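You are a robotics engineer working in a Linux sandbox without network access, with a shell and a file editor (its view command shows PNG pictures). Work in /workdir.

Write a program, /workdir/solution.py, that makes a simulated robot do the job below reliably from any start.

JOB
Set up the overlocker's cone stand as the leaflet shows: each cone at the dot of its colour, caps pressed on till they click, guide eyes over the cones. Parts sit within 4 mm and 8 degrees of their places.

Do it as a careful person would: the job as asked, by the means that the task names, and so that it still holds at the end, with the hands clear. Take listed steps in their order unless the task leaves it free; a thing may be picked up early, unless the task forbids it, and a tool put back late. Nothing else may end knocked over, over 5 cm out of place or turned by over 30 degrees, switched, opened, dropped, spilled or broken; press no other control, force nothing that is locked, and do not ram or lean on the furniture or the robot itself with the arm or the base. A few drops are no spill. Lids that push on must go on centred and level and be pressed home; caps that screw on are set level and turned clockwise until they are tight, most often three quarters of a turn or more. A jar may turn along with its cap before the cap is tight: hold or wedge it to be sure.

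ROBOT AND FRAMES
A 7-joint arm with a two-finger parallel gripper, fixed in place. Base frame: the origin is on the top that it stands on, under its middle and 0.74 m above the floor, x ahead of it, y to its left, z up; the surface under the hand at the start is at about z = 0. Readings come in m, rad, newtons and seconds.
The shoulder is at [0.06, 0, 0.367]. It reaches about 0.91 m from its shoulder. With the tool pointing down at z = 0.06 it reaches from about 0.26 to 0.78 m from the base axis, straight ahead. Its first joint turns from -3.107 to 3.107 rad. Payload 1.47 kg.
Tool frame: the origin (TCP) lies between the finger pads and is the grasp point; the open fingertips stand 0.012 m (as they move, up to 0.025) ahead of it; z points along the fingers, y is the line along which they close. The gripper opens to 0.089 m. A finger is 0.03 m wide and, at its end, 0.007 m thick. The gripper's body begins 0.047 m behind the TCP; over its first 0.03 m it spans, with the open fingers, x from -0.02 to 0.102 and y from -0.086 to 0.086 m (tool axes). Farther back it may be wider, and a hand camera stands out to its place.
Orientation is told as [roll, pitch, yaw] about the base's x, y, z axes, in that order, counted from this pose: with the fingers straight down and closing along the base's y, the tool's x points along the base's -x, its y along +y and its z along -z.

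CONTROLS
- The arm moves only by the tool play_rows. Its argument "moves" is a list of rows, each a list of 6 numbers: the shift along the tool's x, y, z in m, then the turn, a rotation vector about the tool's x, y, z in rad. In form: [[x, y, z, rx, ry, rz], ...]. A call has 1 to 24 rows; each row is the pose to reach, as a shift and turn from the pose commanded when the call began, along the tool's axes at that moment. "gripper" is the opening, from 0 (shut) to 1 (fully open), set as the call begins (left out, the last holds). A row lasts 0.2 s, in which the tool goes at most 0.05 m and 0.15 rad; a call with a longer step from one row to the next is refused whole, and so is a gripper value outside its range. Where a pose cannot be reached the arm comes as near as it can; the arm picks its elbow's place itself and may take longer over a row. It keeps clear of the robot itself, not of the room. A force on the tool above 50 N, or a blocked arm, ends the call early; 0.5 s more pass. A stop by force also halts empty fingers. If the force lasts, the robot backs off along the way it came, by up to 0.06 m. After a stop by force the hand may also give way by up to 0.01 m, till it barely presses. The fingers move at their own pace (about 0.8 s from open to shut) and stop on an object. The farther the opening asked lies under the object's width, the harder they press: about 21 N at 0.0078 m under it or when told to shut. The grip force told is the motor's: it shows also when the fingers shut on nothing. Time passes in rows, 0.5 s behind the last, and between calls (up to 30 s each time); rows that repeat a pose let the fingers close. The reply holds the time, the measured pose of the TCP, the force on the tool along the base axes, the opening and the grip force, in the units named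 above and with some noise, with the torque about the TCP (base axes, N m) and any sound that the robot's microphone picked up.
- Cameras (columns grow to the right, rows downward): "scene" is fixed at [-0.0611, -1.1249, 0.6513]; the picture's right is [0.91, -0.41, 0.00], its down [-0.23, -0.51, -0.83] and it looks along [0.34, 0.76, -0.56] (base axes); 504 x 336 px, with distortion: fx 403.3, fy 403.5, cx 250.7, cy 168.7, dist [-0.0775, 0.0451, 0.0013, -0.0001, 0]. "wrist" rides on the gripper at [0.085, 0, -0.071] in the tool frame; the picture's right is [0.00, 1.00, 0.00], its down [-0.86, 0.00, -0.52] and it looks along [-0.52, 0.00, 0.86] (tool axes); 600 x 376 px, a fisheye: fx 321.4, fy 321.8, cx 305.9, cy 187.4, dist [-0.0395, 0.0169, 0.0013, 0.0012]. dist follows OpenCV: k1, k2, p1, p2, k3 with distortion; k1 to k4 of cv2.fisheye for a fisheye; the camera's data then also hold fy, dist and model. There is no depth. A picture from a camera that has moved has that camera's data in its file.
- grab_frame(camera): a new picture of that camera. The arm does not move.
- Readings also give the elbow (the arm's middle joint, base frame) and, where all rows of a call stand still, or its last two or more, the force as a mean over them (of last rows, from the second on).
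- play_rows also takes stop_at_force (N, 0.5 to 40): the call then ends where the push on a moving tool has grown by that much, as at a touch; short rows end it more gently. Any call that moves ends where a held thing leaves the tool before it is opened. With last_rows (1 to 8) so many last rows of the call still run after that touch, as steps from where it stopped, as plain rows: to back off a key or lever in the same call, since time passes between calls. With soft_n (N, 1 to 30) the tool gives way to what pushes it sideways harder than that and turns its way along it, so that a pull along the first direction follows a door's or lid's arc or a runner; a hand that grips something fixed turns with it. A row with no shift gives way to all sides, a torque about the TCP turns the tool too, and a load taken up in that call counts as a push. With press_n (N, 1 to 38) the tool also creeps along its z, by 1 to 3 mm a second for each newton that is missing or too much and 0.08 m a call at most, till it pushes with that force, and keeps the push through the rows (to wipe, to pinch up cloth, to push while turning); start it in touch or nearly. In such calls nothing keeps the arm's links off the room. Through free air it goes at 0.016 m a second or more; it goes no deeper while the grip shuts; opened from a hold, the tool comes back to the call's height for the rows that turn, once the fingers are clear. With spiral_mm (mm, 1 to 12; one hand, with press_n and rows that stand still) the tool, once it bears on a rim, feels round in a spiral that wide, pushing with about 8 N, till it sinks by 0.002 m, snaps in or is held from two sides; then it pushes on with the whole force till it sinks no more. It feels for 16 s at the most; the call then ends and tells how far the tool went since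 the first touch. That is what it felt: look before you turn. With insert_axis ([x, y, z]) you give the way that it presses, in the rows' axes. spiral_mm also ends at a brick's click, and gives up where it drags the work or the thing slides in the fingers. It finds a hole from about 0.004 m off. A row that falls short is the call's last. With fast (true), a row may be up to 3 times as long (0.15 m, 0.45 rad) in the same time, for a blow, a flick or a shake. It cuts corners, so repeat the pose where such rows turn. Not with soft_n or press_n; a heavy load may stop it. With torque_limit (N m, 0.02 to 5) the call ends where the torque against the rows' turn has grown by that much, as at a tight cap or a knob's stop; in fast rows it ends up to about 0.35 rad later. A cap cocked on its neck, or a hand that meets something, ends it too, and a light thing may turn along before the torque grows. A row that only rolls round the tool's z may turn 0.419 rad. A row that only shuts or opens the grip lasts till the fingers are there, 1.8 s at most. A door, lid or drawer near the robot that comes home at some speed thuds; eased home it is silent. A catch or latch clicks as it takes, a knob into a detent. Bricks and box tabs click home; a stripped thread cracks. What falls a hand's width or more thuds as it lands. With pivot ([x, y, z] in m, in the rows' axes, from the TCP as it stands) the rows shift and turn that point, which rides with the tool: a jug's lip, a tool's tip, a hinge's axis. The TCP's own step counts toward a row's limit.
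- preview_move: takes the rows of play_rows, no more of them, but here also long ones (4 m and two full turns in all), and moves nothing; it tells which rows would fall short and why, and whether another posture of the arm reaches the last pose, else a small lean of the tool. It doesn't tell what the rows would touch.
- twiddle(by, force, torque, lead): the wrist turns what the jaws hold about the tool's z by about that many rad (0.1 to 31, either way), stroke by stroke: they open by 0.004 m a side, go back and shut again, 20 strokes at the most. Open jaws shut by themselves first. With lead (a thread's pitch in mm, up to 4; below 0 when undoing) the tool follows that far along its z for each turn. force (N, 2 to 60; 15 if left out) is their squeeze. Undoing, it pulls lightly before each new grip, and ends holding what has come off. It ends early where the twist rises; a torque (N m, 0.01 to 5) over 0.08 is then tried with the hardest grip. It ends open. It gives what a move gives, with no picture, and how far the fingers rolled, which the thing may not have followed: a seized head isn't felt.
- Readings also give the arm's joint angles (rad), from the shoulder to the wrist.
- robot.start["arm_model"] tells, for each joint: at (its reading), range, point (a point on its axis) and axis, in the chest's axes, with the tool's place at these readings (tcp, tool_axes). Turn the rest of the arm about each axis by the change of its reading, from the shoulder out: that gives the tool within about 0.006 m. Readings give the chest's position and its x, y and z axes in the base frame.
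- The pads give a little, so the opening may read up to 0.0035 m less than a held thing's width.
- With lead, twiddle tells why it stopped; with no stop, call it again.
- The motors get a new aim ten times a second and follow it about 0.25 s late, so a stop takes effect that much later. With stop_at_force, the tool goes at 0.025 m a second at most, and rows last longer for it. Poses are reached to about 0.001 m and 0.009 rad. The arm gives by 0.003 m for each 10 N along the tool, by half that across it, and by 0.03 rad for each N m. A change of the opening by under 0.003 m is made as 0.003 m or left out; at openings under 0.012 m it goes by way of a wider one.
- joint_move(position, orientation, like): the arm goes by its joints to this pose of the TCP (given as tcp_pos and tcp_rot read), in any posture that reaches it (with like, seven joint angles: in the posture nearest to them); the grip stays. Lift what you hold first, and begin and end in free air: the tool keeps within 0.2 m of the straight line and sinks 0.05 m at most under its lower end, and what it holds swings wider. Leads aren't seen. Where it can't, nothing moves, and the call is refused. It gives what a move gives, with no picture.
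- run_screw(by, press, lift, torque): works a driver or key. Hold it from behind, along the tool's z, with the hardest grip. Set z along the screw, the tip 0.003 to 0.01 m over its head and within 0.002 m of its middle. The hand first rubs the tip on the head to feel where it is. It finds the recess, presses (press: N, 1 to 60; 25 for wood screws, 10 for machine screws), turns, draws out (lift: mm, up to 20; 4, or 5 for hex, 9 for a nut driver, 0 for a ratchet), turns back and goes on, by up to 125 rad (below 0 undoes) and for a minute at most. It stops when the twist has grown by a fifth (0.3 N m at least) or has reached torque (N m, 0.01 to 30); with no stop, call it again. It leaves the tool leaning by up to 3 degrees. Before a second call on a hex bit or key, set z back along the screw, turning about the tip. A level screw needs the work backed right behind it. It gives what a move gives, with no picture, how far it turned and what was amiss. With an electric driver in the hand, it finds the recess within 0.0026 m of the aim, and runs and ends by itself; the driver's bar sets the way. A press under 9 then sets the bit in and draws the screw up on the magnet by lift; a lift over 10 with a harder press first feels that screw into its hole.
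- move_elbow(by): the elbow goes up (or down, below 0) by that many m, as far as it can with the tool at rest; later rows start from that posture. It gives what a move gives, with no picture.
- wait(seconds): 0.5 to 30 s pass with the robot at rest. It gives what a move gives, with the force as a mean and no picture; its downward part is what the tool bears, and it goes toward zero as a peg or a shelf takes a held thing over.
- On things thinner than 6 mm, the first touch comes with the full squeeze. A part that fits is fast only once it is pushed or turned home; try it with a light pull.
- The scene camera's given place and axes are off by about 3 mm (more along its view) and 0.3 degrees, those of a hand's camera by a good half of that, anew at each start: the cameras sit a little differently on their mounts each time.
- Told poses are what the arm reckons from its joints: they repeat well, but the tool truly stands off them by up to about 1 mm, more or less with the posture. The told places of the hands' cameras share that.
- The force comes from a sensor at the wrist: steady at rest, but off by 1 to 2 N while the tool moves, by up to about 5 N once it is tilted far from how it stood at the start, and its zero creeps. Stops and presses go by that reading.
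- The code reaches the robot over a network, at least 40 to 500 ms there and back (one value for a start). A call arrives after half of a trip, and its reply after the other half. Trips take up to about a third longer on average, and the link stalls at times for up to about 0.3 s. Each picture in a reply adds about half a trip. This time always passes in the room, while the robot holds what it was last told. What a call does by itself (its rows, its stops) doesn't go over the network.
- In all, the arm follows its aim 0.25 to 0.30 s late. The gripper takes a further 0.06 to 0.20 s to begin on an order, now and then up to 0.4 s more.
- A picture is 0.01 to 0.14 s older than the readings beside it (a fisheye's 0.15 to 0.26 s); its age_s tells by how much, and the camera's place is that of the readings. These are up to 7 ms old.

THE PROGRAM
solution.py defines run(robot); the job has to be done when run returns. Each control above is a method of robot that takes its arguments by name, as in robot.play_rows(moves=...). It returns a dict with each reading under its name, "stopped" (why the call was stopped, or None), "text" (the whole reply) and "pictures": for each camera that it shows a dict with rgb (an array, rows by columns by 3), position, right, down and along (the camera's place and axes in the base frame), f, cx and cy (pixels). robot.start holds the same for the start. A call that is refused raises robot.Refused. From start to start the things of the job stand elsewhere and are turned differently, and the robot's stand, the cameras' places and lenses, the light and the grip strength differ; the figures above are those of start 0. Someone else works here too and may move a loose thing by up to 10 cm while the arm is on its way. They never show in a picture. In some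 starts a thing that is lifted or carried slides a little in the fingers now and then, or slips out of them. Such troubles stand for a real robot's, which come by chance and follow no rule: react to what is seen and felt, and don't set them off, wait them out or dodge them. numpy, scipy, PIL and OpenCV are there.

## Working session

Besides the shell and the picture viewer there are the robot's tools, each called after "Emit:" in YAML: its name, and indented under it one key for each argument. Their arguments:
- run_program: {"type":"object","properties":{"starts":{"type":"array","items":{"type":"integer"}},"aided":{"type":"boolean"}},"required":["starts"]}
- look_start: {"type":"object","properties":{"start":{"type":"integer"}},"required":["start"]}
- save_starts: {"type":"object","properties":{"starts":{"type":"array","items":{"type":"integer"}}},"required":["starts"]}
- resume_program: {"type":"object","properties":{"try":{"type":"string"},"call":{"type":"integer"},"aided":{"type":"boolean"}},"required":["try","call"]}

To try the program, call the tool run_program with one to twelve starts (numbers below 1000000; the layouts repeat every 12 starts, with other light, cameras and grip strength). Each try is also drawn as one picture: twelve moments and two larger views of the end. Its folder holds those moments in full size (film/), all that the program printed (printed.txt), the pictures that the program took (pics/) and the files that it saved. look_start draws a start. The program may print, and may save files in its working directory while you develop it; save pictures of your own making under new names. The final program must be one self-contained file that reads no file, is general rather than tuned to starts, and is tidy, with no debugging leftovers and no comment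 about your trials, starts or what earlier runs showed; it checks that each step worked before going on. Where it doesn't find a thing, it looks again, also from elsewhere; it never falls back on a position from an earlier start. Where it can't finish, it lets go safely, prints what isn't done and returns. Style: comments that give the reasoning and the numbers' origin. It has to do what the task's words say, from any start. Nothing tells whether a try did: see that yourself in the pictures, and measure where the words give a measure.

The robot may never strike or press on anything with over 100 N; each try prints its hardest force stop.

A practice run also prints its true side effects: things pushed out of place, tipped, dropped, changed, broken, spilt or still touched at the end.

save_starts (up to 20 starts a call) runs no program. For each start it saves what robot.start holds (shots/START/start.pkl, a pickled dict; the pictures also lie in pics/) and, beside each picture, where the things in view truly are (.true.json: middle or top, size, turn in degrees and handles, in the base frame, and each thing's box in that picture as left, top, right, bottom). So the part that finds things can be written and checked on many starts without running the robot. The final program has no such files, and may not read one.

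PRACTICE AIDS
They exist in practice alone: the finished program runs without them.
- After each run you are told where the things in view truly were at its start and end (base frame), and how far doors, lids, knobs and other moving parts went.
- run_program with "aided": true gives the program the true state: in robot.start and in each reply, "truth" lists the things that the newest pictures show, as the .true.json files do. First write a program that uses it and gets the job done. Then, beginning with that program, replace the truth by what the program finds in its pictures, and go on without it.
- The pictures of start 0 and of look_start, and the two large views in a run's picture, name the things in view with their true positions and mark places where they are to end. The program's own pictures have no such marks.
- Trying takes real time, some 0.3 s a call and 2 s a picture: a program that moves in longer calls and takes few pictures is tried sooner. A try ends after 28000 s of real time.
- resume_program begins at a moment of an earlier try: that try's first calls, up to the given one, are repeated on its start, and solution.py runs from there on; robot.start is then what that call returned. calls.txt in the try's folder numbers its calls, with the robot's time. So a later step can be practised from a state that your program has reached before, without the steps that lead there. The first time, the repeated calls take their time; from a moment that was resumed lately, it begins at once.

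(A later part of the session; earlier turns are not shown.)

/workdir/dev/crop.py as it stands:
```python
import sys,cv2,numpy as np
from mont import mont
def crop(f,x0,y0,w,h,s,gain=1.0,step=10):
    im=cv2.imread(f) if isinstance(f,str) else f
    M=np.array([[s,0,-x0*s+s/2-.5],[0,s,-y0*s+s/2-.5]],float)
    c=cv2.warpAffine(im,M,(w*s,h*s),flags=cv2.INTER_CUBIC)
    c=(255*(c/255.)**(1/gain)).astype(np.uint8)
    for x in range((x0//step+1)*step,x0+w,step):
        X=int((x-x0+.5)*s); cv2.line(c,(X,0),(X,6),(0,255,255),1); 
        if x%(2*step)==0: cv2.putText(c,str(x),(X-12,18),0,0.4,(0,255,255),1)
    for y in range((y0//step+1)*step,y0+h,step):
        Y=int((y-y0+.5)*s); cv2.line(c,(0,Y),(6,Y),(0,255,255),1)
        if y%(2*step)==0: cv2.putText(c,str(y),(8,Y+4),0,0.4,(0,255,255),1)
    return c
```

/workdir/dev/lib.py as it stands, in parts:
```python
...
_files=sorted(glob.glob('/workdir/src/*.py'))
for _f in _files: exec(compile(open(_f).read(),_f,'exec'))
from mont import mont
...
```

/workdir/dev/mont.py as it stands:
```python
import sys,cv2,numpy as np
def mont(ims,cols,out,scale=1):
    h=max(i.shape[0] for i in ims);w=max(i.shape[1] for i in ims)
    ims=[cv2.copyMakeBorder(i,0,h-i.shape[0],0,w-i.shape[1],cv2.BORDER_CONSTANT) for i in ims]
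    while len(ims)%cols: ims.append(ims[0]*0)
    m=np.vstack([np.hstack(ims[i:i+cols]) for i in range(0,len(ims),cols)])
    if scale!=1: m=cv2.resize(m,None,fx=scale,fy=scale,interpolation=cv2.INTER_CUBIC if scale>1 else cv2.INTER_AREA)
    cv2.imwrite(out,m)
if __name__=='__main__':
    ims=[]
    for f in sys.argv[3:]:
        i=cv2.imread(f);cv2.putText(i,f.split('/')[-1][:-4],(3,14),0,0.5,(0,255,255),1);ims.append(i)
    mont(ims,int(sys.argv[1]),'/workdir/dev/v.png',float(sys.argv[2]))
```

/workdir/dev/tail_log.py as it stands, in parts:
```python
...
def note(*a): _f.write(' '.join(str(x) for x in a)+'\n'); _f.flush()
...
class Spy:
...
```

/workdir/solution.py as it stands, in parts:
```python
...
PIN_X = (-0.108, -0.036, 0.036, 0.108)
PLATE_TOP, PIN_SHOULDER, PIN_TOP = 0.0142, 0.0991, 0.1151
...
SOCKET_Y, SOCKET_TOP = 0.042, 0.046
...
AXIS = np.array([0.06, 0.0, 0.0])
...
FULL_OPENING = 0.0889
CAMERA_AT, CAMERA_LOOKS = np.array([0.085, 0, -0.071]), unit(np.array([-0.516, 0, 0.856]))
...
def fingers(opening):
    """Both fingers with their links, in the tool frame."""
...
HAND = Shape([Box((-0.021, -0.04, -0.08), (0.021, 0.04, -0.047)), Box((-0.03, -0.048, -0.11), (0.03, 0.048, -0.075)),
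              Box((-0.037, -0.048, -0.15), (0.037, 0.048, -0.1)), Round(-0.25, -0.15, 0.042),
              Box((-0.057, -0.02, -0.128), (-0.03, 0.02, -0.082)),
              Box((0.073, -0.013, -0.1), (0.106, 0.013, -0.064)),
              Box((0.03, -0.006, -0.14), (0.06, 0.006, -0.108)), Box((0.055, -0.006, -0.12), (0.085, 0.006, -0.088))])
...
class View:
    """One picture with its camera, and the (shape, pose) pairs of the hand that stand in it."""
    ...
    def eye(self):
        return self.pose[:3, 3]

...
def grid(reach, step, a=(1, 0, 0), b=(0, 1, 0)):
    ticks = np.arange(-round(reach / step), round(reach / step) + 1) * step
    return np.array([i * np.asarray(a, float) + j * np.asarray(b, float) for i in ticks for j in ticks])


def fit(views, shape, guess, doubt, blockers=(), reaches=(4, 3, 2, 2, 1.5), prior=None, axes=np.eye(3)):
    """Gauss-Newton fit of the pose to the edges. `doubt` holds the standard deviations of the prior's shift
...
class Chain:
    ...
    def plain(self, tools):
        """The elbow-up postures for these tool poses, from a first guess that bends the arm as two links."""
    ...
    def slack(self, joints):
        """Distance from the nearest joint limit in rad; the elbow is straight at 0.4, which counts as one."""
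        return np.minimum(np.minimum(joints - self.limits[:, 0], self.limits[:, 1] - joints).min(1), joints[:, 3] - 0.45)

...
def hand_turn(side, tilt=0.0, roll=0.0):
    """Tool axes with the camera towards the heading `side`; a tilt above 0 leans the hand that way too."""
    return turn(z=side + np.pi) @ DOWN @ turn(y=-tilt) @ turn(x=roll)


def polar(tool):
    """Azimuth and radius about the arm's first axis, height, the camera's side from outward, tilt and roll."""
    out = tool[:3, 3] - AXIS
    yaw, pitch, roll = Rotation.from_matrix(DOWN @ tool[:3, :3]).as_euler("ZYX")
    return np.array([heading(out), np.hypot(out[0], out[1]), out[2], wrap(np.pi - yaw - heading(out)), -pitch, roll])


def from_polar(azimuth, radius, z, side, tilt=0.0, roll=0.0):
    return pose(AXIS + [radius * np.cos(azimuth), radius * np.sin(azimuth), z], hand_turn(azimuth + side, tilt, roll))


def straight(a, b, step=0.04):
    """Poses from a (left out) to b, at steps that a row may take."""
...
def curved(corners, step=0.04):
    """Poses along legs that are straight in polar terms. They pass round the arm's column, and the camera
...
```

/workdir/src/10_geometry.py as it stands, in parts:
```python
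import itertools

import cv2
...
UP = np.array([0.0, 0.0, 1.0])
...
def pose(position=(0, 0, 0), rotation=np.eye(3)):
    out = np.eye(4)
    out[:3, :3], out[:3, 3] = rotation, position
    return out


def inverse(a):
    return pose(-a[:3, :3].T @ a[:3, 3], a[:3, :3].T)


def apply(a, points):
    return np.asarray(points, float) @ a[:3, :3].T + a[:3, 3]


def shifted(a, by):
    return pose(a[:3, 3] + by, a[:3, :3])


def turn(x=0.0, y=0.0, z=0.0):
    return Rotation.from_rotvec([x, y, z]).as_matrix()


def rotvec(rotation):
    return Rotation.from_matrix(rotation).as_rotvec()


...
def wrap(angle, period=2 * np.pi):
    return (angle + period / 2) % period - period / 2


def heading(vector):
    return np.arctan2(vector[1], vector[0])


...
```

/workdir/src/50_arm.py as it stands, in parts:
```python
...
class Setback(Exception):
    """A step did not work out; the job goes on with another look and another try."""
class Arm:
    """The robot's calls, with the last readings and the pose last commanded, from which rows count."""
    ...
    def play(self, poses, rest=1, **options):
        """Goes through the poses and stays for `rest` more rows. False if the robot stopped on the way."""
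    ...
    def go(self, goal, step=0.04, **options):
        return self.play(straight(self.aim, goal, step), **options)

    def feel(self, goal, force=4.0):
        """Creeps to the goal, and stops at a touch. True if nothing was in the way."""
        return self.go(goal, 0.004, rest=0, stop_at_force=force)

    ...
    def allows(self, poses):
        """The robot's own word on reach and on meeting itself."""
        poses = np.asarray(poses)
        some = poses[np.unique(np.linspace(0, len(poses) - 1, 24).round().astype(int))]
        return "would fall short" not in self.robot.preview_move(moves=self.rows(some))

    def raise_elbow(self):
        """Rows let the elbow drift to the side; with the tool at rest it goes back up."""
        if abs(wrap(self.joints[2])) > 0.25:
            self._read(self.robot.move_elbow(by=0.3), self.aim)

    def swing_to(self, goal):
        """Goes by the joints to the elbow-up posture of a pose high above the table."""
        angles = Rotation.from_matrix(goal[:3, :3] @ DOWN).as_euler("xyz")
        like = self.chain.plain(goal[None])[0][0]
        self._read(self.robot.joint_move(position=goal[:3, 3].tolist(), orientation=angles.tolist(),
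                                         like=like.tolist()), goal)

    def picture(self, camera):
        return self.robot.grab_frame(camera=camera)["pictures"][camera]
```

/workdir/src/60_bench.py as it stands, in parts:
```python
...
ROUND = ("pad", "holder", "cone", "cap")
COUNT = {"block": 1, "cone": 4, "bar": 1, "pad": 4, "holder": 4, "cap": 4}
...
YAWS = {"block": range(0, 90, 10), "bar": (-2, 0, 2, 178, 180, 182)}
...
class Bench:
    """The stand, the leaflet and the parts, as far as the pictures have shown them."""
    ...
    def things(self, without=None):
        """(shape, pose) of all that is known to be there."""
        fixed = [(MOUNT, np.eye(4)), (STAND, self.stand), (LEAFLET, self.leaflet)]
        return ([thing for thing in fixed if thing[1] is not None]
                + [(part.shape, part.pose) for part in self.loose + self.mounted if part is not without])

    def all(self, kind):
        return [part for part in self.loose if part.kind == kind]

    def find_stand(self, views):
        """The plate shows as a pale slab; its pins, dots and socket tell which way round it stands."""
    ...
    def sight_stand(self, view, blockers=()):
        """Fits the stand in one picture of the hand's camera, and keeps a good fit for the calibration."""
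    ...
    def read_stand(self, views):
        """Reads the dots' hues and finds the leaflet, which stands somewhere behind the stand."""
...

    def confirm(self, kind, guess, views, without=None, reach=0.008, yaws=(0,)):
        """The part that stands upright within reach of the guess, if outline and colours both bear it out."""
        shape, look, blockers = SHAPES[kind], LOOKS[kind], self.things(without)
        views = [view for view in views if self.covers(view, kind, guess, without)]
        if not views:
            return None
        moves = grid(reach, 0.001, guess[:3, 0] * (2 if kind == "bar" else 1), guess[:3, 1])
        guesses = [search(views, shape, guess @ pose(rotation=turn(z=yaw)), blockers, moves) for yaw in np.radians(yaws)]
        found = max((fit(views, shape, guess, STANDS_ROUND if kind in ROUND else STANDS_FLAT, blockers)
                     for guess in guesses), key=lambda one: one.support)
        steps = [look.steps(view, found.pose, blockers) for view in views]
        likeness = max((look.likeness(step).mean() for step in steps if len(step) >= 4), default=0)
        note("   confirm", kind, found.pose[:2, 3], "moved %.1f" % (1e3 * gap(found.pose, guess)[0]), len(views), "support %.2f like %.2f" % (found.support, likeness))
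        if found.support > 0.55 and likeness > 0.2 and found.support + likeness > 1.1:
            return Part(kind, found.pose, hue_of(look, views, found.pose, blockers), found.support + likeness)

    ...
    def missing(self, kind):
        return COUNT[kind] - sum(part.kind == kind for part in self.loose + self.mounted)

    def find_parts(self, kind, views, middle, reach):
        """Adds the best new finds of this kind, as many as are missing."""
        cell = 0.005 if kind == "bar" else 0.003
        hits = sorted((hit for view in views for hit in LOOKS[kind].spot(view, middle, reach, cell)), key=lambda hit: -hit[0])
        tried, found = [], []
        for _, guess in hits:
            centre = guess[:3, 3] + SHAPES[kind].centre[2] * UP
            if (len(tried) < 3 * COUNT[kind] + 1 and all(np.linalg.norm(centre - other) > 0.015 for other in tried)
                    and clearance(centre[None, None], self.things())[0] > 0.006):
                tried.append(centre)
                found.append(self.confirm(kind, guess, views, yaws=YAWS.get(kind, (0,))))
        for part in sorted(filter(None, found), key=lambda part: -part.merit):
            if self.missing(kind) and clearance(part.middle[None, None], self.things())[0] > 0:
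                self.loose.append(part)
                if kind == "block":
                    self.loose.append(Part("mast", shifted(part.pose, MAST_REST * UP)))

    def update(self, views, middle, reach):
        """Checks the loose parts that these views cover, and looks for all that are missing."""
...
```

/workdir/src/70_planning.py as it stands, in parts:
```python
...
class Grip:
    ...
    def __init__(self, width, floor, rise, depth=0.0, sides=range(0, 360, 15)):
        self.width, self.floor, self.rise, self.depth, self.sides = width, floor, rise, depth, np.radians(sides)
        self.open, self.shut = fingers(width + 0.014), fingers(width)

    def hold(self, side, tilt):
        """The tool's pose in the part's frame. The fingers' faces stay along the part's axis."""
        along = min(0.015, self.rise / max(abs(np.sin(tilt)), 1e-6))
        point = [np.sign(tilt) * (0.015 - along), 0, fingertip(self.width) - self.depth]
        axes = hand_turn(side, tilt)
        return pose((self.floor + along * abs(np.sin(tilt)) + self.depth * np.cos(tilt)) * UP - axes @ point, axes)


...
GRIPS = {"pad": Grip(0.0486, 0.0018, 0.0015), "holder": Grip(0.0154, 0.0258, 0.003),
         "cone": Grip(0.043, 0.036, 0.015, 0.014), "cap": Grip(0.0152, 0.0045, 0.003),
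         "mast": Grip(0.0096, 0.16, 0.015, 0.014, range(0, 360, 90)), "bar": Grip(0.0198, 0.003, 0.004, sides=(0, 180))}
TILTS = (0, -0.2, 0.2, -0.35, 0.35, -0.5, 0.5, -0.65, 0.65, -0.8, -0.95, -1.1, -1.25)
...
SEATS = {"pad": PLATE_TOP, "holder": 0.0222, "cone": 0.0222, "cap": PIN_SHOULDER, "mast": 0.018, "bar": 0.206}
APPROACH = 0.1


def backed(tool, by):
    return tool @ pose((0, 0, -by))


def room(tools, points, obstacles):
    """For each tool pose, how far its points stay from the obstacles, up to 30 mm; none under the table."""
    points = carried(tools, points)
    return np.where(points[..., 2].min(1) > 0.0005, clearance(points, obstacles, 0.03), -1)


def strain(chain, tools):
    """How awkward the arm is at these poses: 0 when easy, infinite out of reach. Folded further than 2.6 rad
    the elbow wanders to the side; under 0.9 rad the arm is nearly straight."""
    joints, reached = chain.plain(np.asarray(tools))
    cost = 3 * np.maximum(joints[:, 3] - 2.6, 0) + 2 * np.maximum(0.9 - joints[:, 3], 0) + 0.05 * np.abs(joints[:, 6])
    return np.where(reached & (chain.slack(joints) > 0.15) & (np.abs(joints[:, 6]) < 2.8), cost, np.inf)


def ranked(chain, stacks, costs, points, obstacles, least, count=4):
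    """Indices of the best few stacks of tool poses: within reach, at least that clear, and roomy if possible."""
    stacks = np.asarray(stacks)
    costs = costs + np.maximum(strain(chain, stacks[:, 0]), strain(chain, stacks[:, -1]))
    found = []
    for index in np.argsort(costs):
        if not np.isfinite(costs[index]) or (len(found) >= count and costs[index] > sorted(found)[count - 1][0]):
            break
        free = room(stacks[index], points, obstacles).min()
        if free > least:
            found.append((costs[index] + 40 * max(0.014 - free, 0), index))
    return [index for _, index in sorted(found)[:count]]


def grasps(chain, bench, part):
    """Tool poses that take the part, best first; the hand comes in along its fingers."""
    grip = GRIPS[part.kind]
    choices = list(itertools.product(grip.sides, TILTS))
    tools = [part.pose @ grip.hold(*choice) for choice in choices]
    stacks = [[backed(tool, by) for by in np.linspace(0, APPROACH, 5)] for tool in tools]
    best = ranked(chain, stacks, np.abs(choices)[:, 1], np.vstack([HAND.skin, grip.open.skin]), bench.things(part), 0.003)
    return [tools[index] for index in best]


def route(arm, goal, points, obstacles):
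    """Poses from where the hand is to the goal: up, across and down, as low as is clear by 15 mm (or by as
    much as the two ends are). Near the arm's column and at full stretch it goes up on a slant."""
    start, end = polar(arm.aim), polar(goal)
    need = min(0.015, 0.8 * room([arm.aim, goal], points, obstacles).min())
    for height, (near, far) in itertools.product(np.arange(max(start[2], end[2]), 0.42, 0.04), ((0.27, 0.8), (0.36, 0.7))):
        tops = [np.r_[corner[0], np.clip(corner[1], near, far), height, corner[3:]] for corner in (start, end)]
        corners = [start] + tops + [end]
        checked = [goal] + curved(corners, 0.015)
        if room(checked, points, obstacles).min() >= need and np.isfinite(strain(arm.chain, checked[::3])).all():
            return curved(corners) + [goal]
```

```bash
cd /workdir && python3 - <<'EOF'
p='src/10_geometry.py'; s=open(p).read()
s=s.replace("import itertools\n","import heapq\nimport itertools\n"); open(p,'w').write(s)
p='src/60_bench.py'; s=open(p).read()
s=s.replace("moves = grid(reach, 0.001, guess","moves = grid(reach, reach / 10, guess")
s=s.replace("found.append(self.confirm(kind, guess, views, yaws=YAWS.get(kind, (0,))))","found.append(self.confirm(kind, guess, views, reach=0.016, yaws=YAWS.get(kind, (0,))))")
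s=s.replace("reach=0.008, yaws=(0,)","reach=0.006, yaws=(0,)")
open(p,'w').write(s)
p='src/70_planning.py'; s=open(p).read()
old=s[s.index("def strain("):s.index("def route(")]
new='''def strain(chain, tools):
    """How awkward the arm is at these poses: 0 when easy, infinite out of reach. Folded further than 2.7 rad
    the elbow wanders to the side; under 0.9 rad the arm is nearly straight."""
    joints, reached = chain.plain(np.asarray(tools))
    cost = 2 * np.maximum(joints[:, 3] - 2.75, 0) + 2 * np.maximum(0.9 - joints[:, 3], 0) + 0.05 * np.abs(joints[:, 6])
    return np.where(reached & (chain.slack(joints) > 0.17) & (np.abs(joints[:, 6]) < 2.8), cost, np.inf)


def ranked(chain, stacks, costs, points, obstacles, least):
    """Yields the stacks of tool poses that are in reach and at least that clear: the easy, roomy ones first."""
    stacks = np.asarray(stacks)
    costs = costs + np.maximum(strain(chain, stacks[:, 0]), strain(chain, stacks[:, -1]))
    queue = sorted((cost, False, index) for index, cost in enumerate(costs) if np.isfinite(cost))
    while queue:
        cost, checked, index = heapq.heappop(queue)
        if checked:
            yield stacks[index]
            continue
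        free = room(stacks[index], points, obstacles).min()
        if free > least:
            heapq.heappush(queue, (cost + 40 * max(0.012 - free, 0), True, index))


def grasps(chain, bench, part):
    """Stacks of poses from the grasp back along the fingers, which is the way the hand comes in."""
    grip = GRIPS[part.kind]
    choices = list(itertools.product(grip.sides, TILTS))
    stacks = [[backed(part.pose @ grip.hold(*choice), by) for by in np.linspace(0, APPROACH, 5)] for choice in choices]
    return ranked(chain, stacks, np.abs(choices)[:, 1], np.vstack([HAND.skin, grip.open.skin]), bench.things(part), 0.003)


def placings(chain, bench, part, held, seat):
    """Stacks of poses from where the part is let go up to where it hovers over its pin, socket or mast."""
    grip = GRIPS[part.kind]
    # A pad is let go as soon as the palm comes within 5 mm of the pin's top, and slides down the rest.
    lifts = np.arange(0, 0.06, 0.002)
    pin = apply(held, np.outer(np.linspace(0, PIN_TOP - seat[2, 3], 30), UP)[None] - np.outer(lifts, UP)[:, None])
    low = lifts[np.argmax(HAND.distance(pin).min(1) > 0.007)] if part.kind == "pad" else 0
    heights = np.linspace(low, ENTRIES[part.kind] + HOVER - seat[2, 3], 5)
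    stacks = [[seat @ pose(height * UP, turn(z=side)) @ inverse(held) for height in heights]
              for side in (grip.sides if part.kind != "bar" else [0])]
    return ranked(chain, stacks, np.zeros(len(stacks)), np.vstack([HAND.skin, grip.loose.skin]), bench.things(part), 0.002)


'''
s=s.replace(old,new)
s=s.replace("self.open, self.shut = fingers(width + 0.014), fingers(width)","self.open, self.loose = fingers(width + 0.014), fingers(width + 0.008)")
s=s.replace("APPROACH = 0.1\n",'''# Height of the foot when it meets what it goes on or into.
ENTRIES = {"pad": PIN_TOP, "holder": PIN_TOP, "cone": PIN_TOP, "cap": PIN_TOP, "mast": SOCKET_TOP, "bar": 0.22}
APPROACH, HOVER = 0.1, 0.02
''')
s+='''def overlook(target, side=0.0, height=0.42):
    """A pose whose camera looks down at a place from that height: from straight above at middle distance,
    from further out near the arm's column, from further in at the end of its reach."""
    out = (target - AXIS)[:2]
    azimuth, distance = heading(out), np.linalg.norm(out)
    radius = min(max(0.3 + 0.42 * distance, distance), 0.74)
    axes = hand_turn(azimuth + side, np.arctan2(radius - distance, height) * np.cos(side) - 0.54 * np.cos(side / 2))
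    return pose(from_polar(azimuth, radius, height, 0)[:3, 3] - axes @ CAMERA_AT, axes)


'''
open(p,'w').write(s)
p='src/50_arm.py'; s=open(p).read()
old=s[s.index("    def raise_elbow("):s.index("    def swing_to(")]
s=s.replace(old,""); s=s.rstrip('\n')+'\n\n\n'; open(p,'w').write(s)
EOF
cat > dev/exp_job.py <<'EOF'
class Job:
    def __init__(self, robot):
        self.arm, self.bench = Arm(robot), Bench()

    def look(self):
        view = View(self.arm.picture("wrist"), [(fingers(self.arm.width), self.arm.tool)])
        view.pose = view.told @ self.bench.mount
        return view

    def unwind(self):
        arm = self.arm
        here = polar(arm.aim)
        high = np.array([here[0], 0.45, 0.36, 0, 0, 0])
        arm.play(curved([here, np.r_[here[0], np.clip(here[1], 0.35, 0.7), max(0.36, here[2]), here[3:]], np.r_[high[:3], here[3], 0, 0]]), rest=0)
        arm.swing_to(from_polar(*high))

    def survey(self):
        arm, bench = self.arm, self.bench
        start = arm.robot.start["pictures"]
        first = View(start["wrist"], [(fingers(arm.width), arm.tool)])
        bench.find_stand([View(start["scene"]), first])
        bench.sight_stand(first)
        self.unwind()
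        places = sorted((apply(bench.stand, (u, -0.02, 0)) for u in (-0.34, -0.12, 0.12, 0.34)), key=lambda place: heading(place - AXIS))
        middle = bench.stand[:3, 3]
        views = []
        for goal in [overlook(middle, side) for side in (-1.6, 1.6)] + [overlook(place) for place in places]:
            arm.play(curved([polar(arm.aim), polar(goal)]), rest=2)
            views.append(self.look())
            f = bench.sight_stand(views[-1]); note('sight', f.support, f.seen, bench.mount[:3, 3] * 1e3, bench.stand[:2, 3])
        for view in views:
            view.pose = view.told @ bench.mount
        bench.read_stand(views)
        bench.update(views, middle, 0.55)
        note('missing', {k: bench.missing(k) for k in COUNT})

    def travel(self, goal, points, part, **options):
        path = route(self.arm, goal, points, self.bench.things(part))
        if path is None or not self.arm.allows(path):
            raise Setback("no route %s" % (path is None))
        if not self.arm.play(path, rest=2, **options):
            raise Setback("stopped")

    def fetch(self, part, seat):
        arm, bench, grip = self.arm, self.bench, GRIPS[part.kind]
        if abs(arm.joints[2]) > 0.5:
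            self.unwind()
        stack = next(s for s in grasps(arm.chain, bench, part) if next(placings(arm.chain, bench, part, inverse(s[0]) @ part.pose, seat), None) is not None)
        held = inverse(stack[0]) @ part.pose
        note('== fetch', part.kind, part.pose[:3, 3], polar(stack[0]))
        self.travel(stack[-1], np.vstack([HAND.skin, grip.open.skin]), None, gripper=(grip.width + 0.014) / FULL_OPENING)
        for stage in (0, 1):
            view = self.look()
            if part.kind == "mast":
                f = fit([view], part.shape, part.pose, (0.002, 0.002, 0.001, 0.005, 0.005, 0.03), bench.things(part)); note('mast', f.support, f.seen, (f.pose - part.pose)[:3, 3]*1e3)
                if stage == 0: part.pose = f.pose
            else:
                seen = bench.confirm(part.kind, part.pose, [view], part)
                if seen: part.pose = seen.pose
            if stage == 0:
                goal = part.pose @ inverse(held)
                arm.go(backed(goal, 0.05), rest=0)
                arm.feel(goal)
        arm.grip(max(grip.width - 0.009, 0))
        held = inverse(arm.tool) @ part.pose
        note('held', held[:3, 3] * 1e3)
        held[:3, 3] -= np.array([0, 1, 0]) * apply(held, (grip.floor + grip.depth) * UP)[1]
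        if part.kind == "mast":
            arm.feel(shifted(arm.aim, 0.035 * UP), 10)
        else:
            arm.go(backed(shifted(arm.aim, 0.003 * UP), 0.06), 0.02)
        bench.loose.remove(part)
        return held

    def sight_held(self, part, held):
        arm, bench = self.arm, self.bench
        view = self.look()
        guess = arm.tool @ held
        stand = bench.sight_stand(view, [(part.shape, guess)] + [(p.shape, p.pose) for p in bench.mounted])
        across = arm.tool[:3, 1]
        axes = np.c_[np.cross(across, guess[:3, 2]), across, guess[:3, 2]]
        found = fit([view], part.shape, guess, (0.003, 0.0005, 0.001, 0.01, 0.03, 1e-5 if part.kind in ROUND else 0.02), axes=axes)
        note('in hand', 'support %.2f seen %.2f' % (found.support, found.seen), 'shift', (found.pose - guess)[:3, 3] @ axes * 1e3, 'turn', rotvec(found.pose[:3, :3] @ guess[:3, :3].T) @ axes,
             'sd', np.sqrt(np.diag(np.kron(np.eye(2), axes).T @ found.spread @ np.kron(np.eye(2), axes))) * 1e3)
        note('stand', 'support %.2f seen %.2f' % (stand.support, stand.seen), (stand.pose - bench.stand)[:3, 3] @ axes * 1e3, rotvec(stand.pose[:3, :3] @ bench.stand[:3, :3].T) @ axes, 'mount', bench.mount[:3, 3] * 1e3)
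        return inverse(arm.tool) @ found.pose, stand

    def place(self, part, held, spot):
        arm, bench, grip = self.arm, self.bench, GRIPS[part.kind]
        seat = bench.stand @ pose((*spot, SEATS[part.kind]))
        stack = next(placings(arm.chain, bench, part, held, seat))
        note('== place', part.kind, spot, polar(stack[0]), 'foot', (stack[0] @ held)[2, 3])
        self.travel(stack[-1], np.vstack([HAND.skin, grip.loose.skin, apply(held, part.shape.skin)]), part)
        target = stack[0] @ held
        held, stand = self.sight_held(part, held)
        entry = ENTRIES[part.kind]
        off = apply(stand.pose, (*spot, entry)) - apply(seat, (entry - seat[2, 3]) * UP)
        note('pin off', off * 1e3)
        if stand.support > 0.7 and stand.seen > 0.2:
            target = shifted(target, off * [1, 1, 0])
        low = target @ inverse(held)
        arm.go(shifted(low, (entry + 0.004 - target[2, 3]) * UP))
        foot = lambda: (arm.tool @ held)[:3, 3] * 1e3 - target[:3, 3] * [1e3, 1e3, 0]
        note('foot', foot())
        extra = 0 if part.kind == "pad" else 0.004
        free = arm.feel(shifted(low, -extra * UP), 3)
        note('felt', free, foot())
        self.look()
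        axis = (arm.aim[:3, :3].T @ -UP).tolist()
        if part.kind == "cap":
            arm.play([arm.aim] * 10, press_n=30, insert_axis=axis, spiral_mm=3); note('pressed', foot(), arm.reply['text'][-400:])
            self.look()
        elif foot()[2] > target[2, 3] * 1e3 + 5:
            arm.play([arm.aim] * 4, press_n=6, spiral_mm=3, insert_axis=axis); note('spiral', foot(), arm.reply['text'][-400:])
            self.look()
        arm.grip(grip.width + 0.008)
        arm.go(shifted(arm.aim, max(stack[-1][2, 3] - arm.aim[2, 3], 0.05) * UP), 0.02, rest=2)
        self.look()
        part.pose = seat
        bench.mounted.append(part)


def run(robot):
    robot = Spy(robot)
    job = Job(robot)
    bench = job.bench
    try:
        job.survey()
        for kind, pins in (("pad", (0, 1, 2, 3)), ("holder", (0, 1, 2, 3)), ("cone", (0, 1, 2, 3)), ("cap", (0, 1, 2, 3)), ("mast", [None]), ("bar", [None])):
            for pin in pins:
                spot = (0, SOCKET_Y) if pin is None else (PIN_X[pin], 0)
                parts = bench.all(kind)
                part = min(parts, key=lambda p: abs(wrap(p.hue - bench.hues[pin])) if kind == "cone" else np.linalg.norm(p.pose[:3, 3] - apply(bench.stand, (*spot, 0))))
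                held = job.fetch(part, bench.stand @ pose((*spot, SEATS[kind])))
                job.place(part, held, spot)
    except Exception:
        import traceback; note(traceback.format_exc())
EOF
cat src/*.py dev/tail_log.py dev/exp_job.py > solution.py && python3 -c "import solution" && rm -f log.txt && sed -i 's/^for _f in _files: exec/def note(*a): pass\nfor _f in _files: exec/' dev/lib.py
```

```text
(no output)
```

Emit:
run_program:
  starts: [0]

```text
start 0: the program ran to its end; ended at 663 s after 359 calls; force stops 0; side effects: none; picture: runs/008_start0/film.png
truly, at the start (base frame, m): felt pad middle [0.31, -0.124, 0.004], turned -84.0 degrees; cone holder middle [0.196, -0.13, 0.019], turned -74.0 degrees; thread cone middle [0.434, -0.571, 0.038], turned -67.0 degrees; felt pad middle [0.256, -0.56, 0.004], turned -80.0 degrees; cone holder middle [0.189, -0.51, 0.019], turned -78.0 degrees; thread cone middle [0.423, -0.684, 0.038], turned -102.0 degrees; felt pad middle [0.253, -0.017, 0.004], turned -67.0 degrees; cone holder middle [0.121, -0.15, 0.019], turned -77.0 degrees; thread cone middle [0.444, -0.154, 0.038], turned -120.0 degrees; felt pad middle [0.296, -0.681, 0.004], turned -91.0 degrees; cone holder middle [0.12, -0.607, 0.019], turned -57.0 degrees; thread cone middle [0.457, -0.027, 0.038], turned -72.0 degrees; mast middle [0.172, -0.709, 0.106], turned -91.0 degrees; thread guide bar middle [0.126, -0.343, 0.009], turned -113.0 degrees; cone cap middle [0.177, -0.034, 0.01], turned -94.0 degrees; cone cap middle [0.17, 0.045, 0.01], turned -64.0 degrees
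truly, at the end (base frame, m): felt pad middle [0.299, -0.241, 0.018], turned -99.0 degrees; thread cone middle [0.3, -0.242, 0.06], turned -53.0 degrees; felt pad middle [0.299, -0.314, 0.018], turned -58.0 degrees; thread cone middle [0.299, -0.314, 0.06], turned -117.0 degrees; felt pad middle [0.299, -0.458, 0.018], turned -123.0 degrees; thread cone middle [0.299, -0.386, 0.06], turned -164.0 degrees; felt pad middle [0.299, -0.385, 0.018], turned -61.0 degrees; thread cone middle [0.298, -0.457, 0.06], turned -133.0 degrees; mast middle [0.341, -0.35, 0.114], turned -90.0 degrees; thread guide bar middle [0.32, -0.35, 0.209], turned -90.0 degrees; cone cap middle [0.299, -0.313, 0.109], turned -122.0 degrees; cone cap middle [0.298, -0.457, 0.109], turned -139.0 degrees; cone cap middle [0.299, -0.385, 0.109], turned -138.0 degrees; cone cap middle [0.299, -0.241, 0.109], turned -107.0 degrees; stand base middle [0.304, -0.349, 0.058], turned -90.0 degrees; leaflet middle [0.609, -0.418, 0.133], turned -88.0 degrees
```

View /workdir/runs/008_start0/film.png

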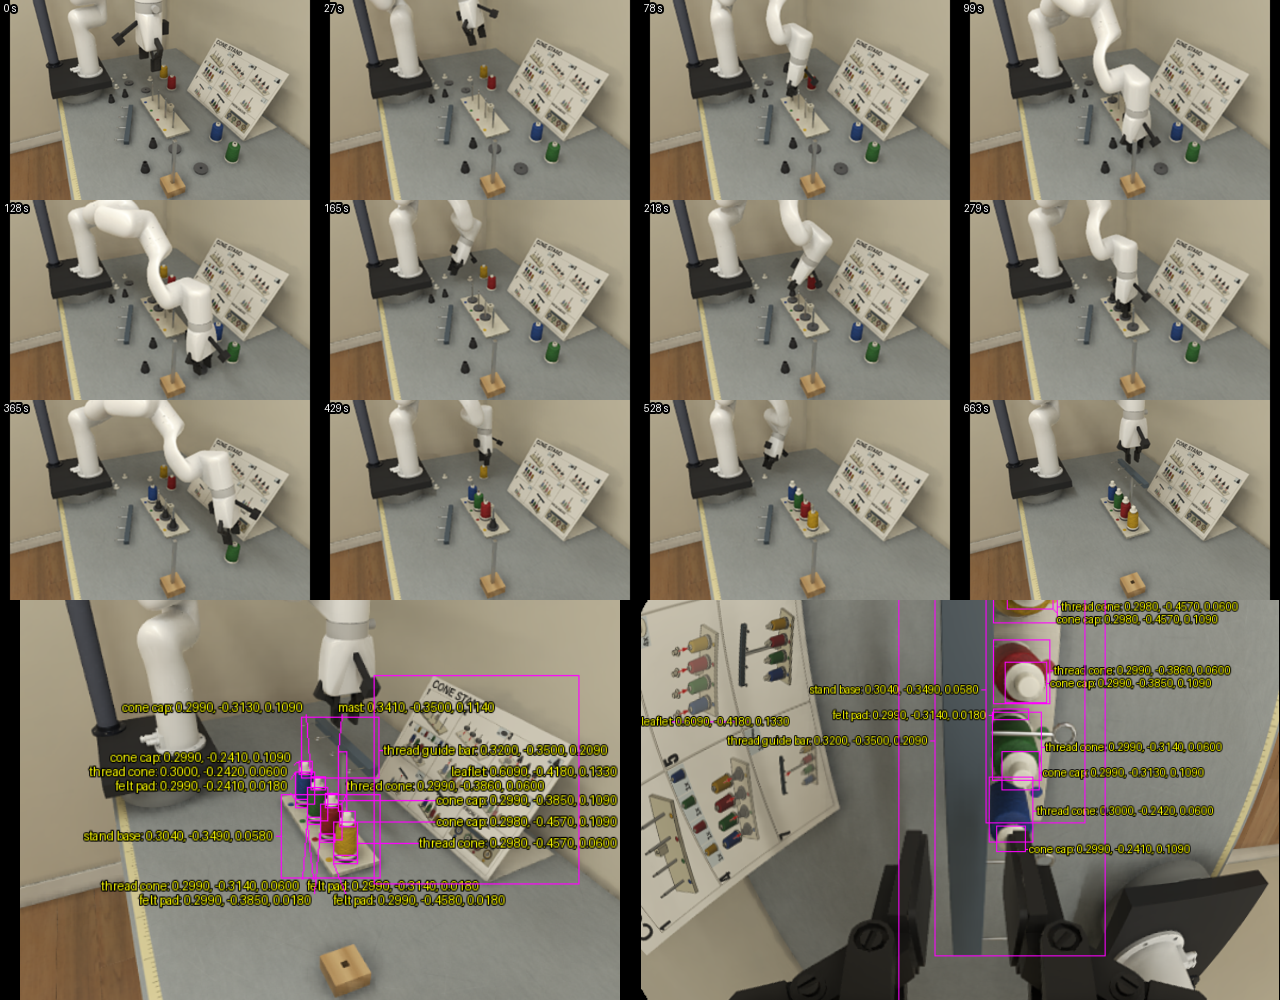

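```bash
cd /workdir && grep -v -e 'grab_frame' -e 'preview_move' runs/008_start0/log.txt | grep -E '^(==|foot|felt|spiral|pressed|in hand|pin off|missing|sight|mast|Trace)' | cut -c1-200 | sed -E 's/([0-9]\.[0-9]{2})[0-9]+/\1/g; s/ +/ /g' | awk '/^== fetch/{printf "\n%s",$3} /^== place/{printf " %s %s ",$4,$5} /^in hand/{printf " IH %s",$0} /^(foot|felt)/{printf " | %s",$0} /^(spiral|pressed)/{printf " | %s",substr($0,1,40)} /^(sight|missing|Trace|mast)/{print}' | sed -E 's/ sd \[[^]]*\]//; s/in hand support//'
```

```text
sight 0.92 1.0 [-0.59 1.19 1.28] [ 0.29 -0.35 ]
sight 0.92 1.0 [0.41 1.34 1.11] [ 0.29 -0.35]
sight 0.97 0.18 [0.41 1.34 1.11] [ 0.29 -0.35]
sight 0.95 0.89 [0.40 0.87 1.10] [ 0.29 -0.35]
sight 0.93 0.99 [0.25 0.65 1.06] [ 0.29 -0.35]
sight 0.92 0.97 [0.24 0.60 1.05] [ 0.29 -0.35]
missing {'block': 0, 'cone': 0, 'bar': 0, 'pad': 0, 'holder': 0, 'cap': 0}

pad (-0.10, 0)  IH  0.50 seen 0.68 shift [ 1.33 0.29 -0.77] turn [-0.01 0.00 0.00] | foot [ 0.03 -0.59 118.52] | felt False [ -0.15 0.10 111.62] | spiral [ 0.25 0.50 47.83] [-0.05, -0.14,
pad (-0.03, 0)  IH  0.56 seen 0.66 shift [ 2.61 0.39 -2.99] turn [ 0.00 -0.03 0.00] | foot [ 0.44 -0.43 118.88] | felt False [ 0.17 -0.78 111.08] | spiral [-0.72 1.01 87.47 ] , 2.57, 0.07,
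pad (0.03, 0)  IH  0.58 seen 0.69 shift [ 1.44 0.77 -2.39] turn [ 0.00 -0.05 0.00] | foot [ 0.56 -0.01 118.46] | felt False [ 0.77 -0.20 95.05] | spiral [-0.05 -0.59 47.99 ] 0.2, -0.36, 
pad (0.10, 0)  IH  0.42 seen 0.80 shift [-3.24 -0.02 2.01 ] turn [-0.02 0.02 0. ] | foot [ -0.69 0.13 119.00] | felt False [ -0.66 -0.21 115.00] | spiral [-0.09 -0.09 50.21] orce: [0.73, 
holder (-0.10, 0)  IH  0.85 seen 0.63 shift [-1.82 0.07 1.27] turn [-0.00 0.01 0. ] | foot [ 0.69 0.30 118.40] | felt False [ 0.19 0.10 22.60]
holder (-0.03, 0)  IH  0.85 seen 0.46 shift [-0.69 0.54 0.49] turn [0.00 0.00 0. ] | foot [ 0.30 -0.28 119.19] | felt False [-0.49 -0.18 22.19]
holder (0.03, 0)  IH  0.89 seen 0.45 shift [-0.97 0.24 0.44] turn [-0.00 0.00 0. ] | foot [ -0.06 -0.25 119.05] | felt False [ 0.03 -0.55 21.95]
holder (0.10, 0)  IH  0.59 seen 0.66 shift [0.58 0.56 0.13 ] turn [ 0.01 -0.02 -0. ] | foot [ 0.50 -0.70 119.37] | felt False [-0.09 0.69 64.57] | spiral [-0.27 1.03 18.01] 0.15, 1.62, -0
cone (-0.10, 0)  IH  0.59 seen 0.72 shift [-0.14 0.41 0.56] turn [ 0.00 0.00 -0. ] | foot [ -0.24 -0.13 119.26] | felt False [ 0.42 -1.13 21.06]
cone (-0.03, 0)  IH  0.67 seen 0.78 shift [-0.78 -0.20 0.82] turn [-0.00 0.00 0. ] | foot [ -0.19 0.91 118.50] | felt False [ 0.81 -0.35 22.70]
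cone (0.03, 0)  IH  0.55 seen 0.72 shift [0.62 0.62 0.71] turn [-0.00 -0.01 -0. ] | foot [ -0.37 -0.36 119.40] | felt False [ 0.02 0.23 22.40]
cone (0.10, 0)  IH  0.59 seen 0.72 shift [-2.12 0.18 2.11] turn [-0.00 0.00 0. ] | foot [ 0.39 -0.18 119.01] | felt False [ 0.79 -0.08 22.81]
cap (-0.10, 0)  IH  0.81 seen 0.29 shift [ 0.06 0.35 -0.01] turn [-0.00 0.01 0. ] | foot [ -0.75 0.32 119.69 ] | felt False [ 0.04 0.02 113.69 ] | pressed [ 0.09 0.50 96.90] , 0.42, 0.06]
cap (-0.03, 0)  IH  0.72 seen 0.36 shift [ 2.10 0.22 -0.74] turn [-0.00 0.06 0. ] | foot [ -0.04 -0.15 119.09] | felt False [ 0.05 0.04 114.19] | pressed [-3.39 3.93 96.95] , 1.46, -0.04
cap (0.03, 0)  IH  0.84 seen 0.36 shift [-1.31 0.49 1.57] turn [ 0.00 -0.00 0. ] | foot [ 0.06 0.81 118.48] | felt False [ 0.36 0.41 101.78] | pressed [ 0.24 -0.13 98.32] 1.24, 0.00]
cap (0.10, 0)  IH  0.76 seen 0.36 shift [1.53 0.27 0.06] turn [ 0.00 0.01 -0. ] | foot [ -0.06 0.29 118.81] | felt False [ -0.06 -0.00 114.51] | pressed [-2.06 3.39 96.97] 1.72, -0.03]
mastmast 0.9 0.86 [-0.69 -0.34 0.12]
mast 0.79 0.88 [ 0.69 -1.75 2.38]
 (0, 0.04)  IH  0.92 seen 0.60 shift [-1.89 -0.03 2.36] turn [-0.00 -0.00 0.00] | foot [ 0.05 -0.08 49.68 ] | felt False [ 0.15 -0.68 46.08 ] | spiral [-0.28 -0.05 15.31] ]
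bar (0, 0.04)  IH  0.91 seen 0.28 shift [-0.90 0.15 1.26] turn [ 0.00 0.00 -0.00] | foot [ -0.39 -0.17 223.56] | felt True [ -0.29 -0.77 201.96]
```

```bash
cd /workdir && L=runs/008_start0/log.txt; f(){ sed -E 's/ q \[[^]]*\]//; s/ +/ /g' | grep -v -e grab_frame -e preview_move | cut -c1-420; }; awk '/^== fetch/{n++} n==2' $L | f; echo; awk '/^== place/{n++} n==13||n==14||n==15' $L | f | grep -A2 -e '^felt' | grep -v '^pressed'; echo; awk '/^== place/{n++} n>=17' $L | f | grep -v '^spiral'
```

```text
== fetch pad [ 0.2562 -0.5606 0. ] [-1.2342 0.5939 0.0246 -0.0748 0. 0. ]
 38 play_rows 17 {'gripper': 0.704} 91.9 [0.2565, -0.5607, 0.1245] [0.002, -0.003, 1.834] F [0.21, -0.03, -0.39] w 0.0624 0.0 
 confirm pad [ 0.2558 -0.5595] moved 1.2 1 support 0.83 like 0.91
 40 play_rows 2 93.4 [0.2563, -0.5597, 0.0744] [0.002, -0.003, 1.834] F [0.2, -0.2, 0.6] w 0.0624 0.0 
 41 play_rows 13 {'stop_at_force': 4.0} 96.7 [0.2561, -0.5599, 0.0247] [0.002, -0.003, 1.834] F [0.2, 0.0, -0.3] w 0.0624 0.0 
 confirm pad [ 0.2558 -0.5595] moved 0.0 1 support 0.70 like 0.69
 43 play_rows 2 {'gripper': 0.445} 98.6 [0.2561, -0.56, 0.0258] [0.0, -0.002, 1.834] F [-0.11, 0.04, 0.87] w 0.042 5.3 
held [-0.5019 0.2051 25.7987]
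 44 play_rows 5 100.3 [0.2559, -0.5594, 0.0874] [0.002, -0.003, 1.834] F [0.1, 0.2, 0.2] w 0.042 4.9 
== place pad (-0.036, 0) [-0.9222 0.3953 0.076 -0.1226 0.002 0. ] foot 0.05020015485946694
 46 play_rows 12 104.0 [0.2983, -0.3149, 0.1603] [-0.002, 0.002, 2.093] F [-0.22, 0.19, 0.14] w 0.042 4.9 
in hand support 0.56 seen 0.66 shift [ 2.6139 0.3945 -2.9997] turn [ 0.0009 -0.0384 0.0001] sd [0.2807 0.0725 0.2891 5.7494 5.5862 0.01 ]
stand support 0.97 seen 0.53 [ 0.8337 -0.6168 0.5358] [-0.0037 0.001 -0.0002] mount [0.0871 0.2858 0.7861]
pin off [-0.2475 1.0026 0.5686]
 48 play_rows 2 105.5 [0.2999, -0.3155, 0.1478] [-0.004, 0.042, 2.092] F [0.0, -0.1, 0.0] w 0.042 4.4 
foot [ 0.4456 -0.4346 118.8899]
 49 play_rows 18 {'stop_at_force': 3} 107.0 [0.2996, -0.3158, 0.14] [-0.004, 0.044, 2.093] F [0.1, -0.1, -0.1] w 0.042 5.0 stopped in row 4: the force on the tool changed by as much as was asked; the commanded pose now lies on the row's line, as far along as the tool got {'stopped in row 4': "the force on the tool changed by as much as was asked; the commanded pose now lies on the row's line, as far along as the tool
felt False [ 0.173 -0.786 111.0862]
 51 play_rows 5 {'press_n': 6, 'spiral_mm': 3, 'insert_axis': [-0.04398580404090518, 0.003996117968307882, 0.9990241639139958]} 112.8 [0.2984, -0.3139, 0.1164] [-0.012, 0.052, 2.103] F [-0.98, 1.22, 2.76] w 0.0439 10.2 stopped in row 5: it sank and bears again, or is held from two sides; the commanded pose is now the measured one {'the tool went since the first touch': [-0.0007, 0.0008, -0.0059], 'stopped in row 5': 
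spiral [-0.7255 1.0199 87.471 ] , 2.574, 0.07, 0.339, 0.063]
elbow: [0.127, -0.0789, 0.646]
joints allow a turn about the tool's z of: [3.665, -4.014]
the tool went since the first touch: [-0.0007, 0.0008, -0.0059]
chest position: [0.0001, -0.0002, 0.367]
chest axes: [[1.0, 0.0, 0.0], [0.0, 1.0, 0.0], [0.0, 0.0, 1.0]]
stopped in row 5: it sank and bears again, or is held from two sides; the commanded pose is now the measured one
 53 play_rows 2 {'gripper': 0.637} 114.7 [0.2984, -0.3139, 0.1164] [-0.01, 0.052, 2.103] F [-0.17, -0.3, 0.05] w 0.0564 0.1 
 54 play_rows 5 116.4 [0.299, -0.3144, 0.1668] [-0.01, 0.052, 2.101] F [0.02, 0.26, 0.07] w 0.0564 0.1 

felt False [ 0.0423 0.0261 113.691 ]
 258 play_rows 11 {'press_n': 30, 'insert_axis': [0.020998456534033816, -0.009997628451947687, 0.9997295195444238], 'spiral_mm': 3} 485.7 [0.2993, -0.2409, 0.127] [0.021, -0.012, 2.349] F [-1.61, 0.01, 7.28] w 0.0161 18.6 stopped in row 11: it sank and bears again, or is held from two sides; the commanded pose is now the measured one {'the tool went since the first touch': [0.0007, 0.0004, -0.0032], 'heard': 'snap', 
--
felt False [ 0.0597 0.0405 114.1958]
 277 play_rows 11 {'press_n': 30, 'insert_axis': [0.6571262909383763, -0.010552582233359642, 0.753706627784167], 'spiral_mm': 3} 517.9 [0.3041, -0.3181, 0.1303] [0.021, -0.731, 2.349] F [-0.32, -0.08, 8.01] w 0.0156 18.9 stopped in row 11: it sank and bears again, or is held from two sides; the commanded pose is now the measured one {'the tool went since the first touch': [-0.0029, 0.0041, -0.0173], 'heard': 'snap', 
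--
felt False [ 0.3601 0.4141 101.7817]
 297 play_rows 11 {'press_n': 30, 'insert_axis': [0.484682372748824, 0.0017493792927052165, 0.8746884800994355], 'spiral_mm': 3} 552.8 [0.2996, -0.3872, 0.1307] [0.0, -0.48, 2.091] F [-1.2, 0.87, 7.84] w 0.0156 17.8 stopped in row 11: it sank and bears again, or is held from two sides; the commanded pose is now the measured one {'the tool went since the first touch': [-0.0007, 0.0007, -0.0032], 'heard': 'snap', 'stop

== place mast (0, 0.042) [-0.8931 0.4475 0.2054 -0.6764 -0.1963 0.0006] foot 0.018000151354226696
 332 play_rows 18 611.0 [0.3405, -0.3488, 0.2532] [-0.004, 0.194, 1.565] F [-0.6, -0.5, -0.6] w 0.0101 20.5 
 333 play_rows 2 612.1 [0.3407, -0.3489, 0.2535] [-0.002, 0.194, 1.565] F [-0.45, -0.47, -0.63] w 0.0101 21.2 
in hand support 0.92 seen 0.60 shift [-1.8919 -0.0373 2.3641] turn [-0.0002 -0.0003 0.0008] sd [ 0.1423 0.1195 0.4375 1.0391 1.6062 16.4536]
stand support 0.97 seen 0.33 [0.5758 0.2222 1.0911] [-0.0014 0.0022 -0.0016] mount [-0.0052 0.2308 0.3661]
pin off [-0.2626 0.6613 1.1499]
 335 play_rows 2 613.6 [0.3401, -0.3466, 0.2347] [-0.002, 0.194, 1.567] F [-0.2, -0.3, -0.6] w 0.0101 21.2 
foot [ 0.0541 -0.0828 49.683 ]
 336 play_rows 9 {'stop_at_force': 3} 614.9 [0.3402, -0.3472, 0.2311] [-0.002, 0.194, 1.567] F [-0.8, -0.1, -0.8] w 0.0101 21.1 stopped in row 3: the force on the tool changed by as much as was asked; the commanded pose now lies on the row's line, as far along as the tool got {'stopped in row 3': "the force on the tool changed by as much as was asked; the commanded pose now lies on the row's line, as far along as the
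felt False [ 0.1541 -0.6828 46.083 ]
 338 play_rows 5 {'press_n': 6, 'spiral_mm': 3, 'insert_axis': [-0.1927853905731209, 0.0019624805827359315, 0.9812389830472146]} 635.0 [0.3402, -0.3451, 0.2003] [0.0, 0.202, 1.553] F [-1.52, -0.93, 4.44] w 0.0101 20.7 {'the tool went since the first touch': [-0.0004, 0.0019, -0.0014]}
moment: [-0.12, 0.07, 0.11]
width: 0.0101
grip_force: 20.7
joint angles: [-0.73, 0.04, -0.124, 2.447, -0.265, 0.518, 0.956]
elbow: [0.1031, -0.0469, 0.6579]
joints allow a turn about the tool's z of: [2.094, -4.014]
the tool went since the first touch: [-0.0004, 0.0019, -0.0014]
chest position: [0.0001, -0.0002, 0.367]
chest axes: [[1.0, 0.0, 0.0001], [0.0, 1.0, -0.0001], [-0.0001, 0.0001, 1.0]]
 340 play_rows 2 {'gripper': 0.198} 637.2 [0.3401, -0.3452, 0.2002] [0.0, 0.202, 1.553] F [-0.54, -0.27, -0.35] w 0.018 0.0 
 341 play_rows 5 639.0 [0.3403, -0.3421, 0.2493] [0.002, 0.194, 1.573] F [-0.74, -0.21, -0.48] w 0.018 0.1 
== fetch bar [ 0.1446 -0.3511 -0. ] [-1.3344 0.3612 0.028 -0.6298 -0. -0. ]
 344 play_rows 15 {'gripper': 0.38} 643.5 [0.1443, -0.3508, 0.1276] [-0.004, 0.0, 1.18] F [-0.18, -0.41, -0.86] w 0.0341 0.1 
 confirm bar [ 0.1444 -0.3511] moved 0.2 1 support 0.80 like 0.57
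 346 play_rows 2 645.0 [0.1444, -0.3516, 0.0772] [-0.004, -0.002, 1.171] F [-0.8, -0.5, -0.5] w 0.0341 0.0 
 347 play_rows 13 {'stop_at_force': 4.0} 648.3 [0.144, -0.3517, 0.0277] [-0.005, 0.0, 1.169] F [-0.3, -0.5, -0.2] w 0.0341 0.1 
 confirm bar [ 0.1447 -0.3512] moved 0.3 1 support 0.70 like 0.65
 349 play_rows 2 {'gripper': 0.121} 650.2 [0.1441, -0.3517, 0.0279] [-0.005, 0.0, 1.171] F [-0.17, -0.32, -0.07] w 0.0199 18.2 
held [-0.6473 -0.1842 27.901 ]
 350 play_rows 5 651.9 [0.1446, -0.3513, 0.0907] [-0.005, 0.0, 1.169] F [-0.4, -0.3, -1.2] w 0.0199 18.2 
== place bar (0, 0.042) [-0.8967 0.4494 0.2339 -0.6777 -0. 0.005 ] foot 0.20600015135422584
 352 play_rows 14 655.8 [0.3406, -0.351, 0.2677] [-0.009, 0.002, 1.567] F [0.27, -0.27, -1.0] w 0.0199 17.7 
in hand support 0.91 seen 0.28 shift [-0.9019 0.1516 1.2699] turn [ 0.001 0.0058 -0.0006] sd [0.11 0.0789 0.1842 4.4871 3.0314 0.3779]
stand support 1.00 seen 0.13 [0.979 0.3267 1.1461] [-0.0202 0.0011 -0.0015] mount [-0.0052 0.2308 0.3661]
pin off [-4.7915 1.1884 1.9475]
 354 play_rows 2 657.3 [0.3402, -0.3504, 0.2502] [-0.007, -0.002, 1.567] F [-0.5, -0.4, -1.1] w 0.0199 18.0 
foot [ -0.399 -0.171 223.5687]
 355 play_rows 6 {'stop_at_force': 3} 659.2 [0.3403, -0.351, 0.2286] [-0.007, -0.002, 1.567] F [-0.5, -0.2, -0.9] w 0.0199 18.3 
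felt True [ -0.299 -0.771 201.9687]
 357 play_rows 2 {'gripper': 0.313} 660.9 [0.3404, -0.351, 0.2283] [-0.007, -0.002, 1.567] F [-0.53, -0.12, -0.67] w 0.0276 0.1 
 358 play_rows 5 662.6 [0.34, -0.3507, 0.2784] [-0.007, -0.002, 1.567] F [-0.56, 0.14, -0.4] w 0.0276 0.0 
```

```bash
cd /workdir && ls -la --time-style=full-iso solution.py runs/008_start0/ | awk '{print $7,$9}'; ls -la --time-style=full-iso runs/008_start0/pics/*.png | awk '{print $7,$9}' | sed -n '1p;3p;$p'; ls runs/008_start0/pics/*.png | wc -l; cd dev; python3 - <<'EOF'
from crop import *
import glob
fs=sorted(glob.glob('/workdir/runs/008_start0/pics/*_wrist.png'))
sel=fs[7:27]
ims=[]
for f in sel:
    i=crop(f,170,60,270,260,1,1.4,1000); cv2.putText(i,f[-13:-10],(3,14),0,0.5,(0,255,255),1); ims.append(i)
mont(ims,6,'v.png')
EOF
```

```text
18:11:03.977968431 solution.py
 
 
 
18:25:09.411158974 .
18:11:12.631128390 ..
00:00:00.000000000 calls.txt
18:25:09.287158969 film
00:00:00.000000000 film.png
18:24:55.911158480 log.txt
18:24:55.898638315 pics
18:11:12.953168536 printed.txt
18:11:12.637732275 solution.py
00:00:00.000000000 runs/008_start0/pics/000_scene.png
00:00:00.000000000 runs/008_start0/pics/005_wrist.png
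00:00:00.000000000 runs/008_start0/pics/400_wrist.png
108
```

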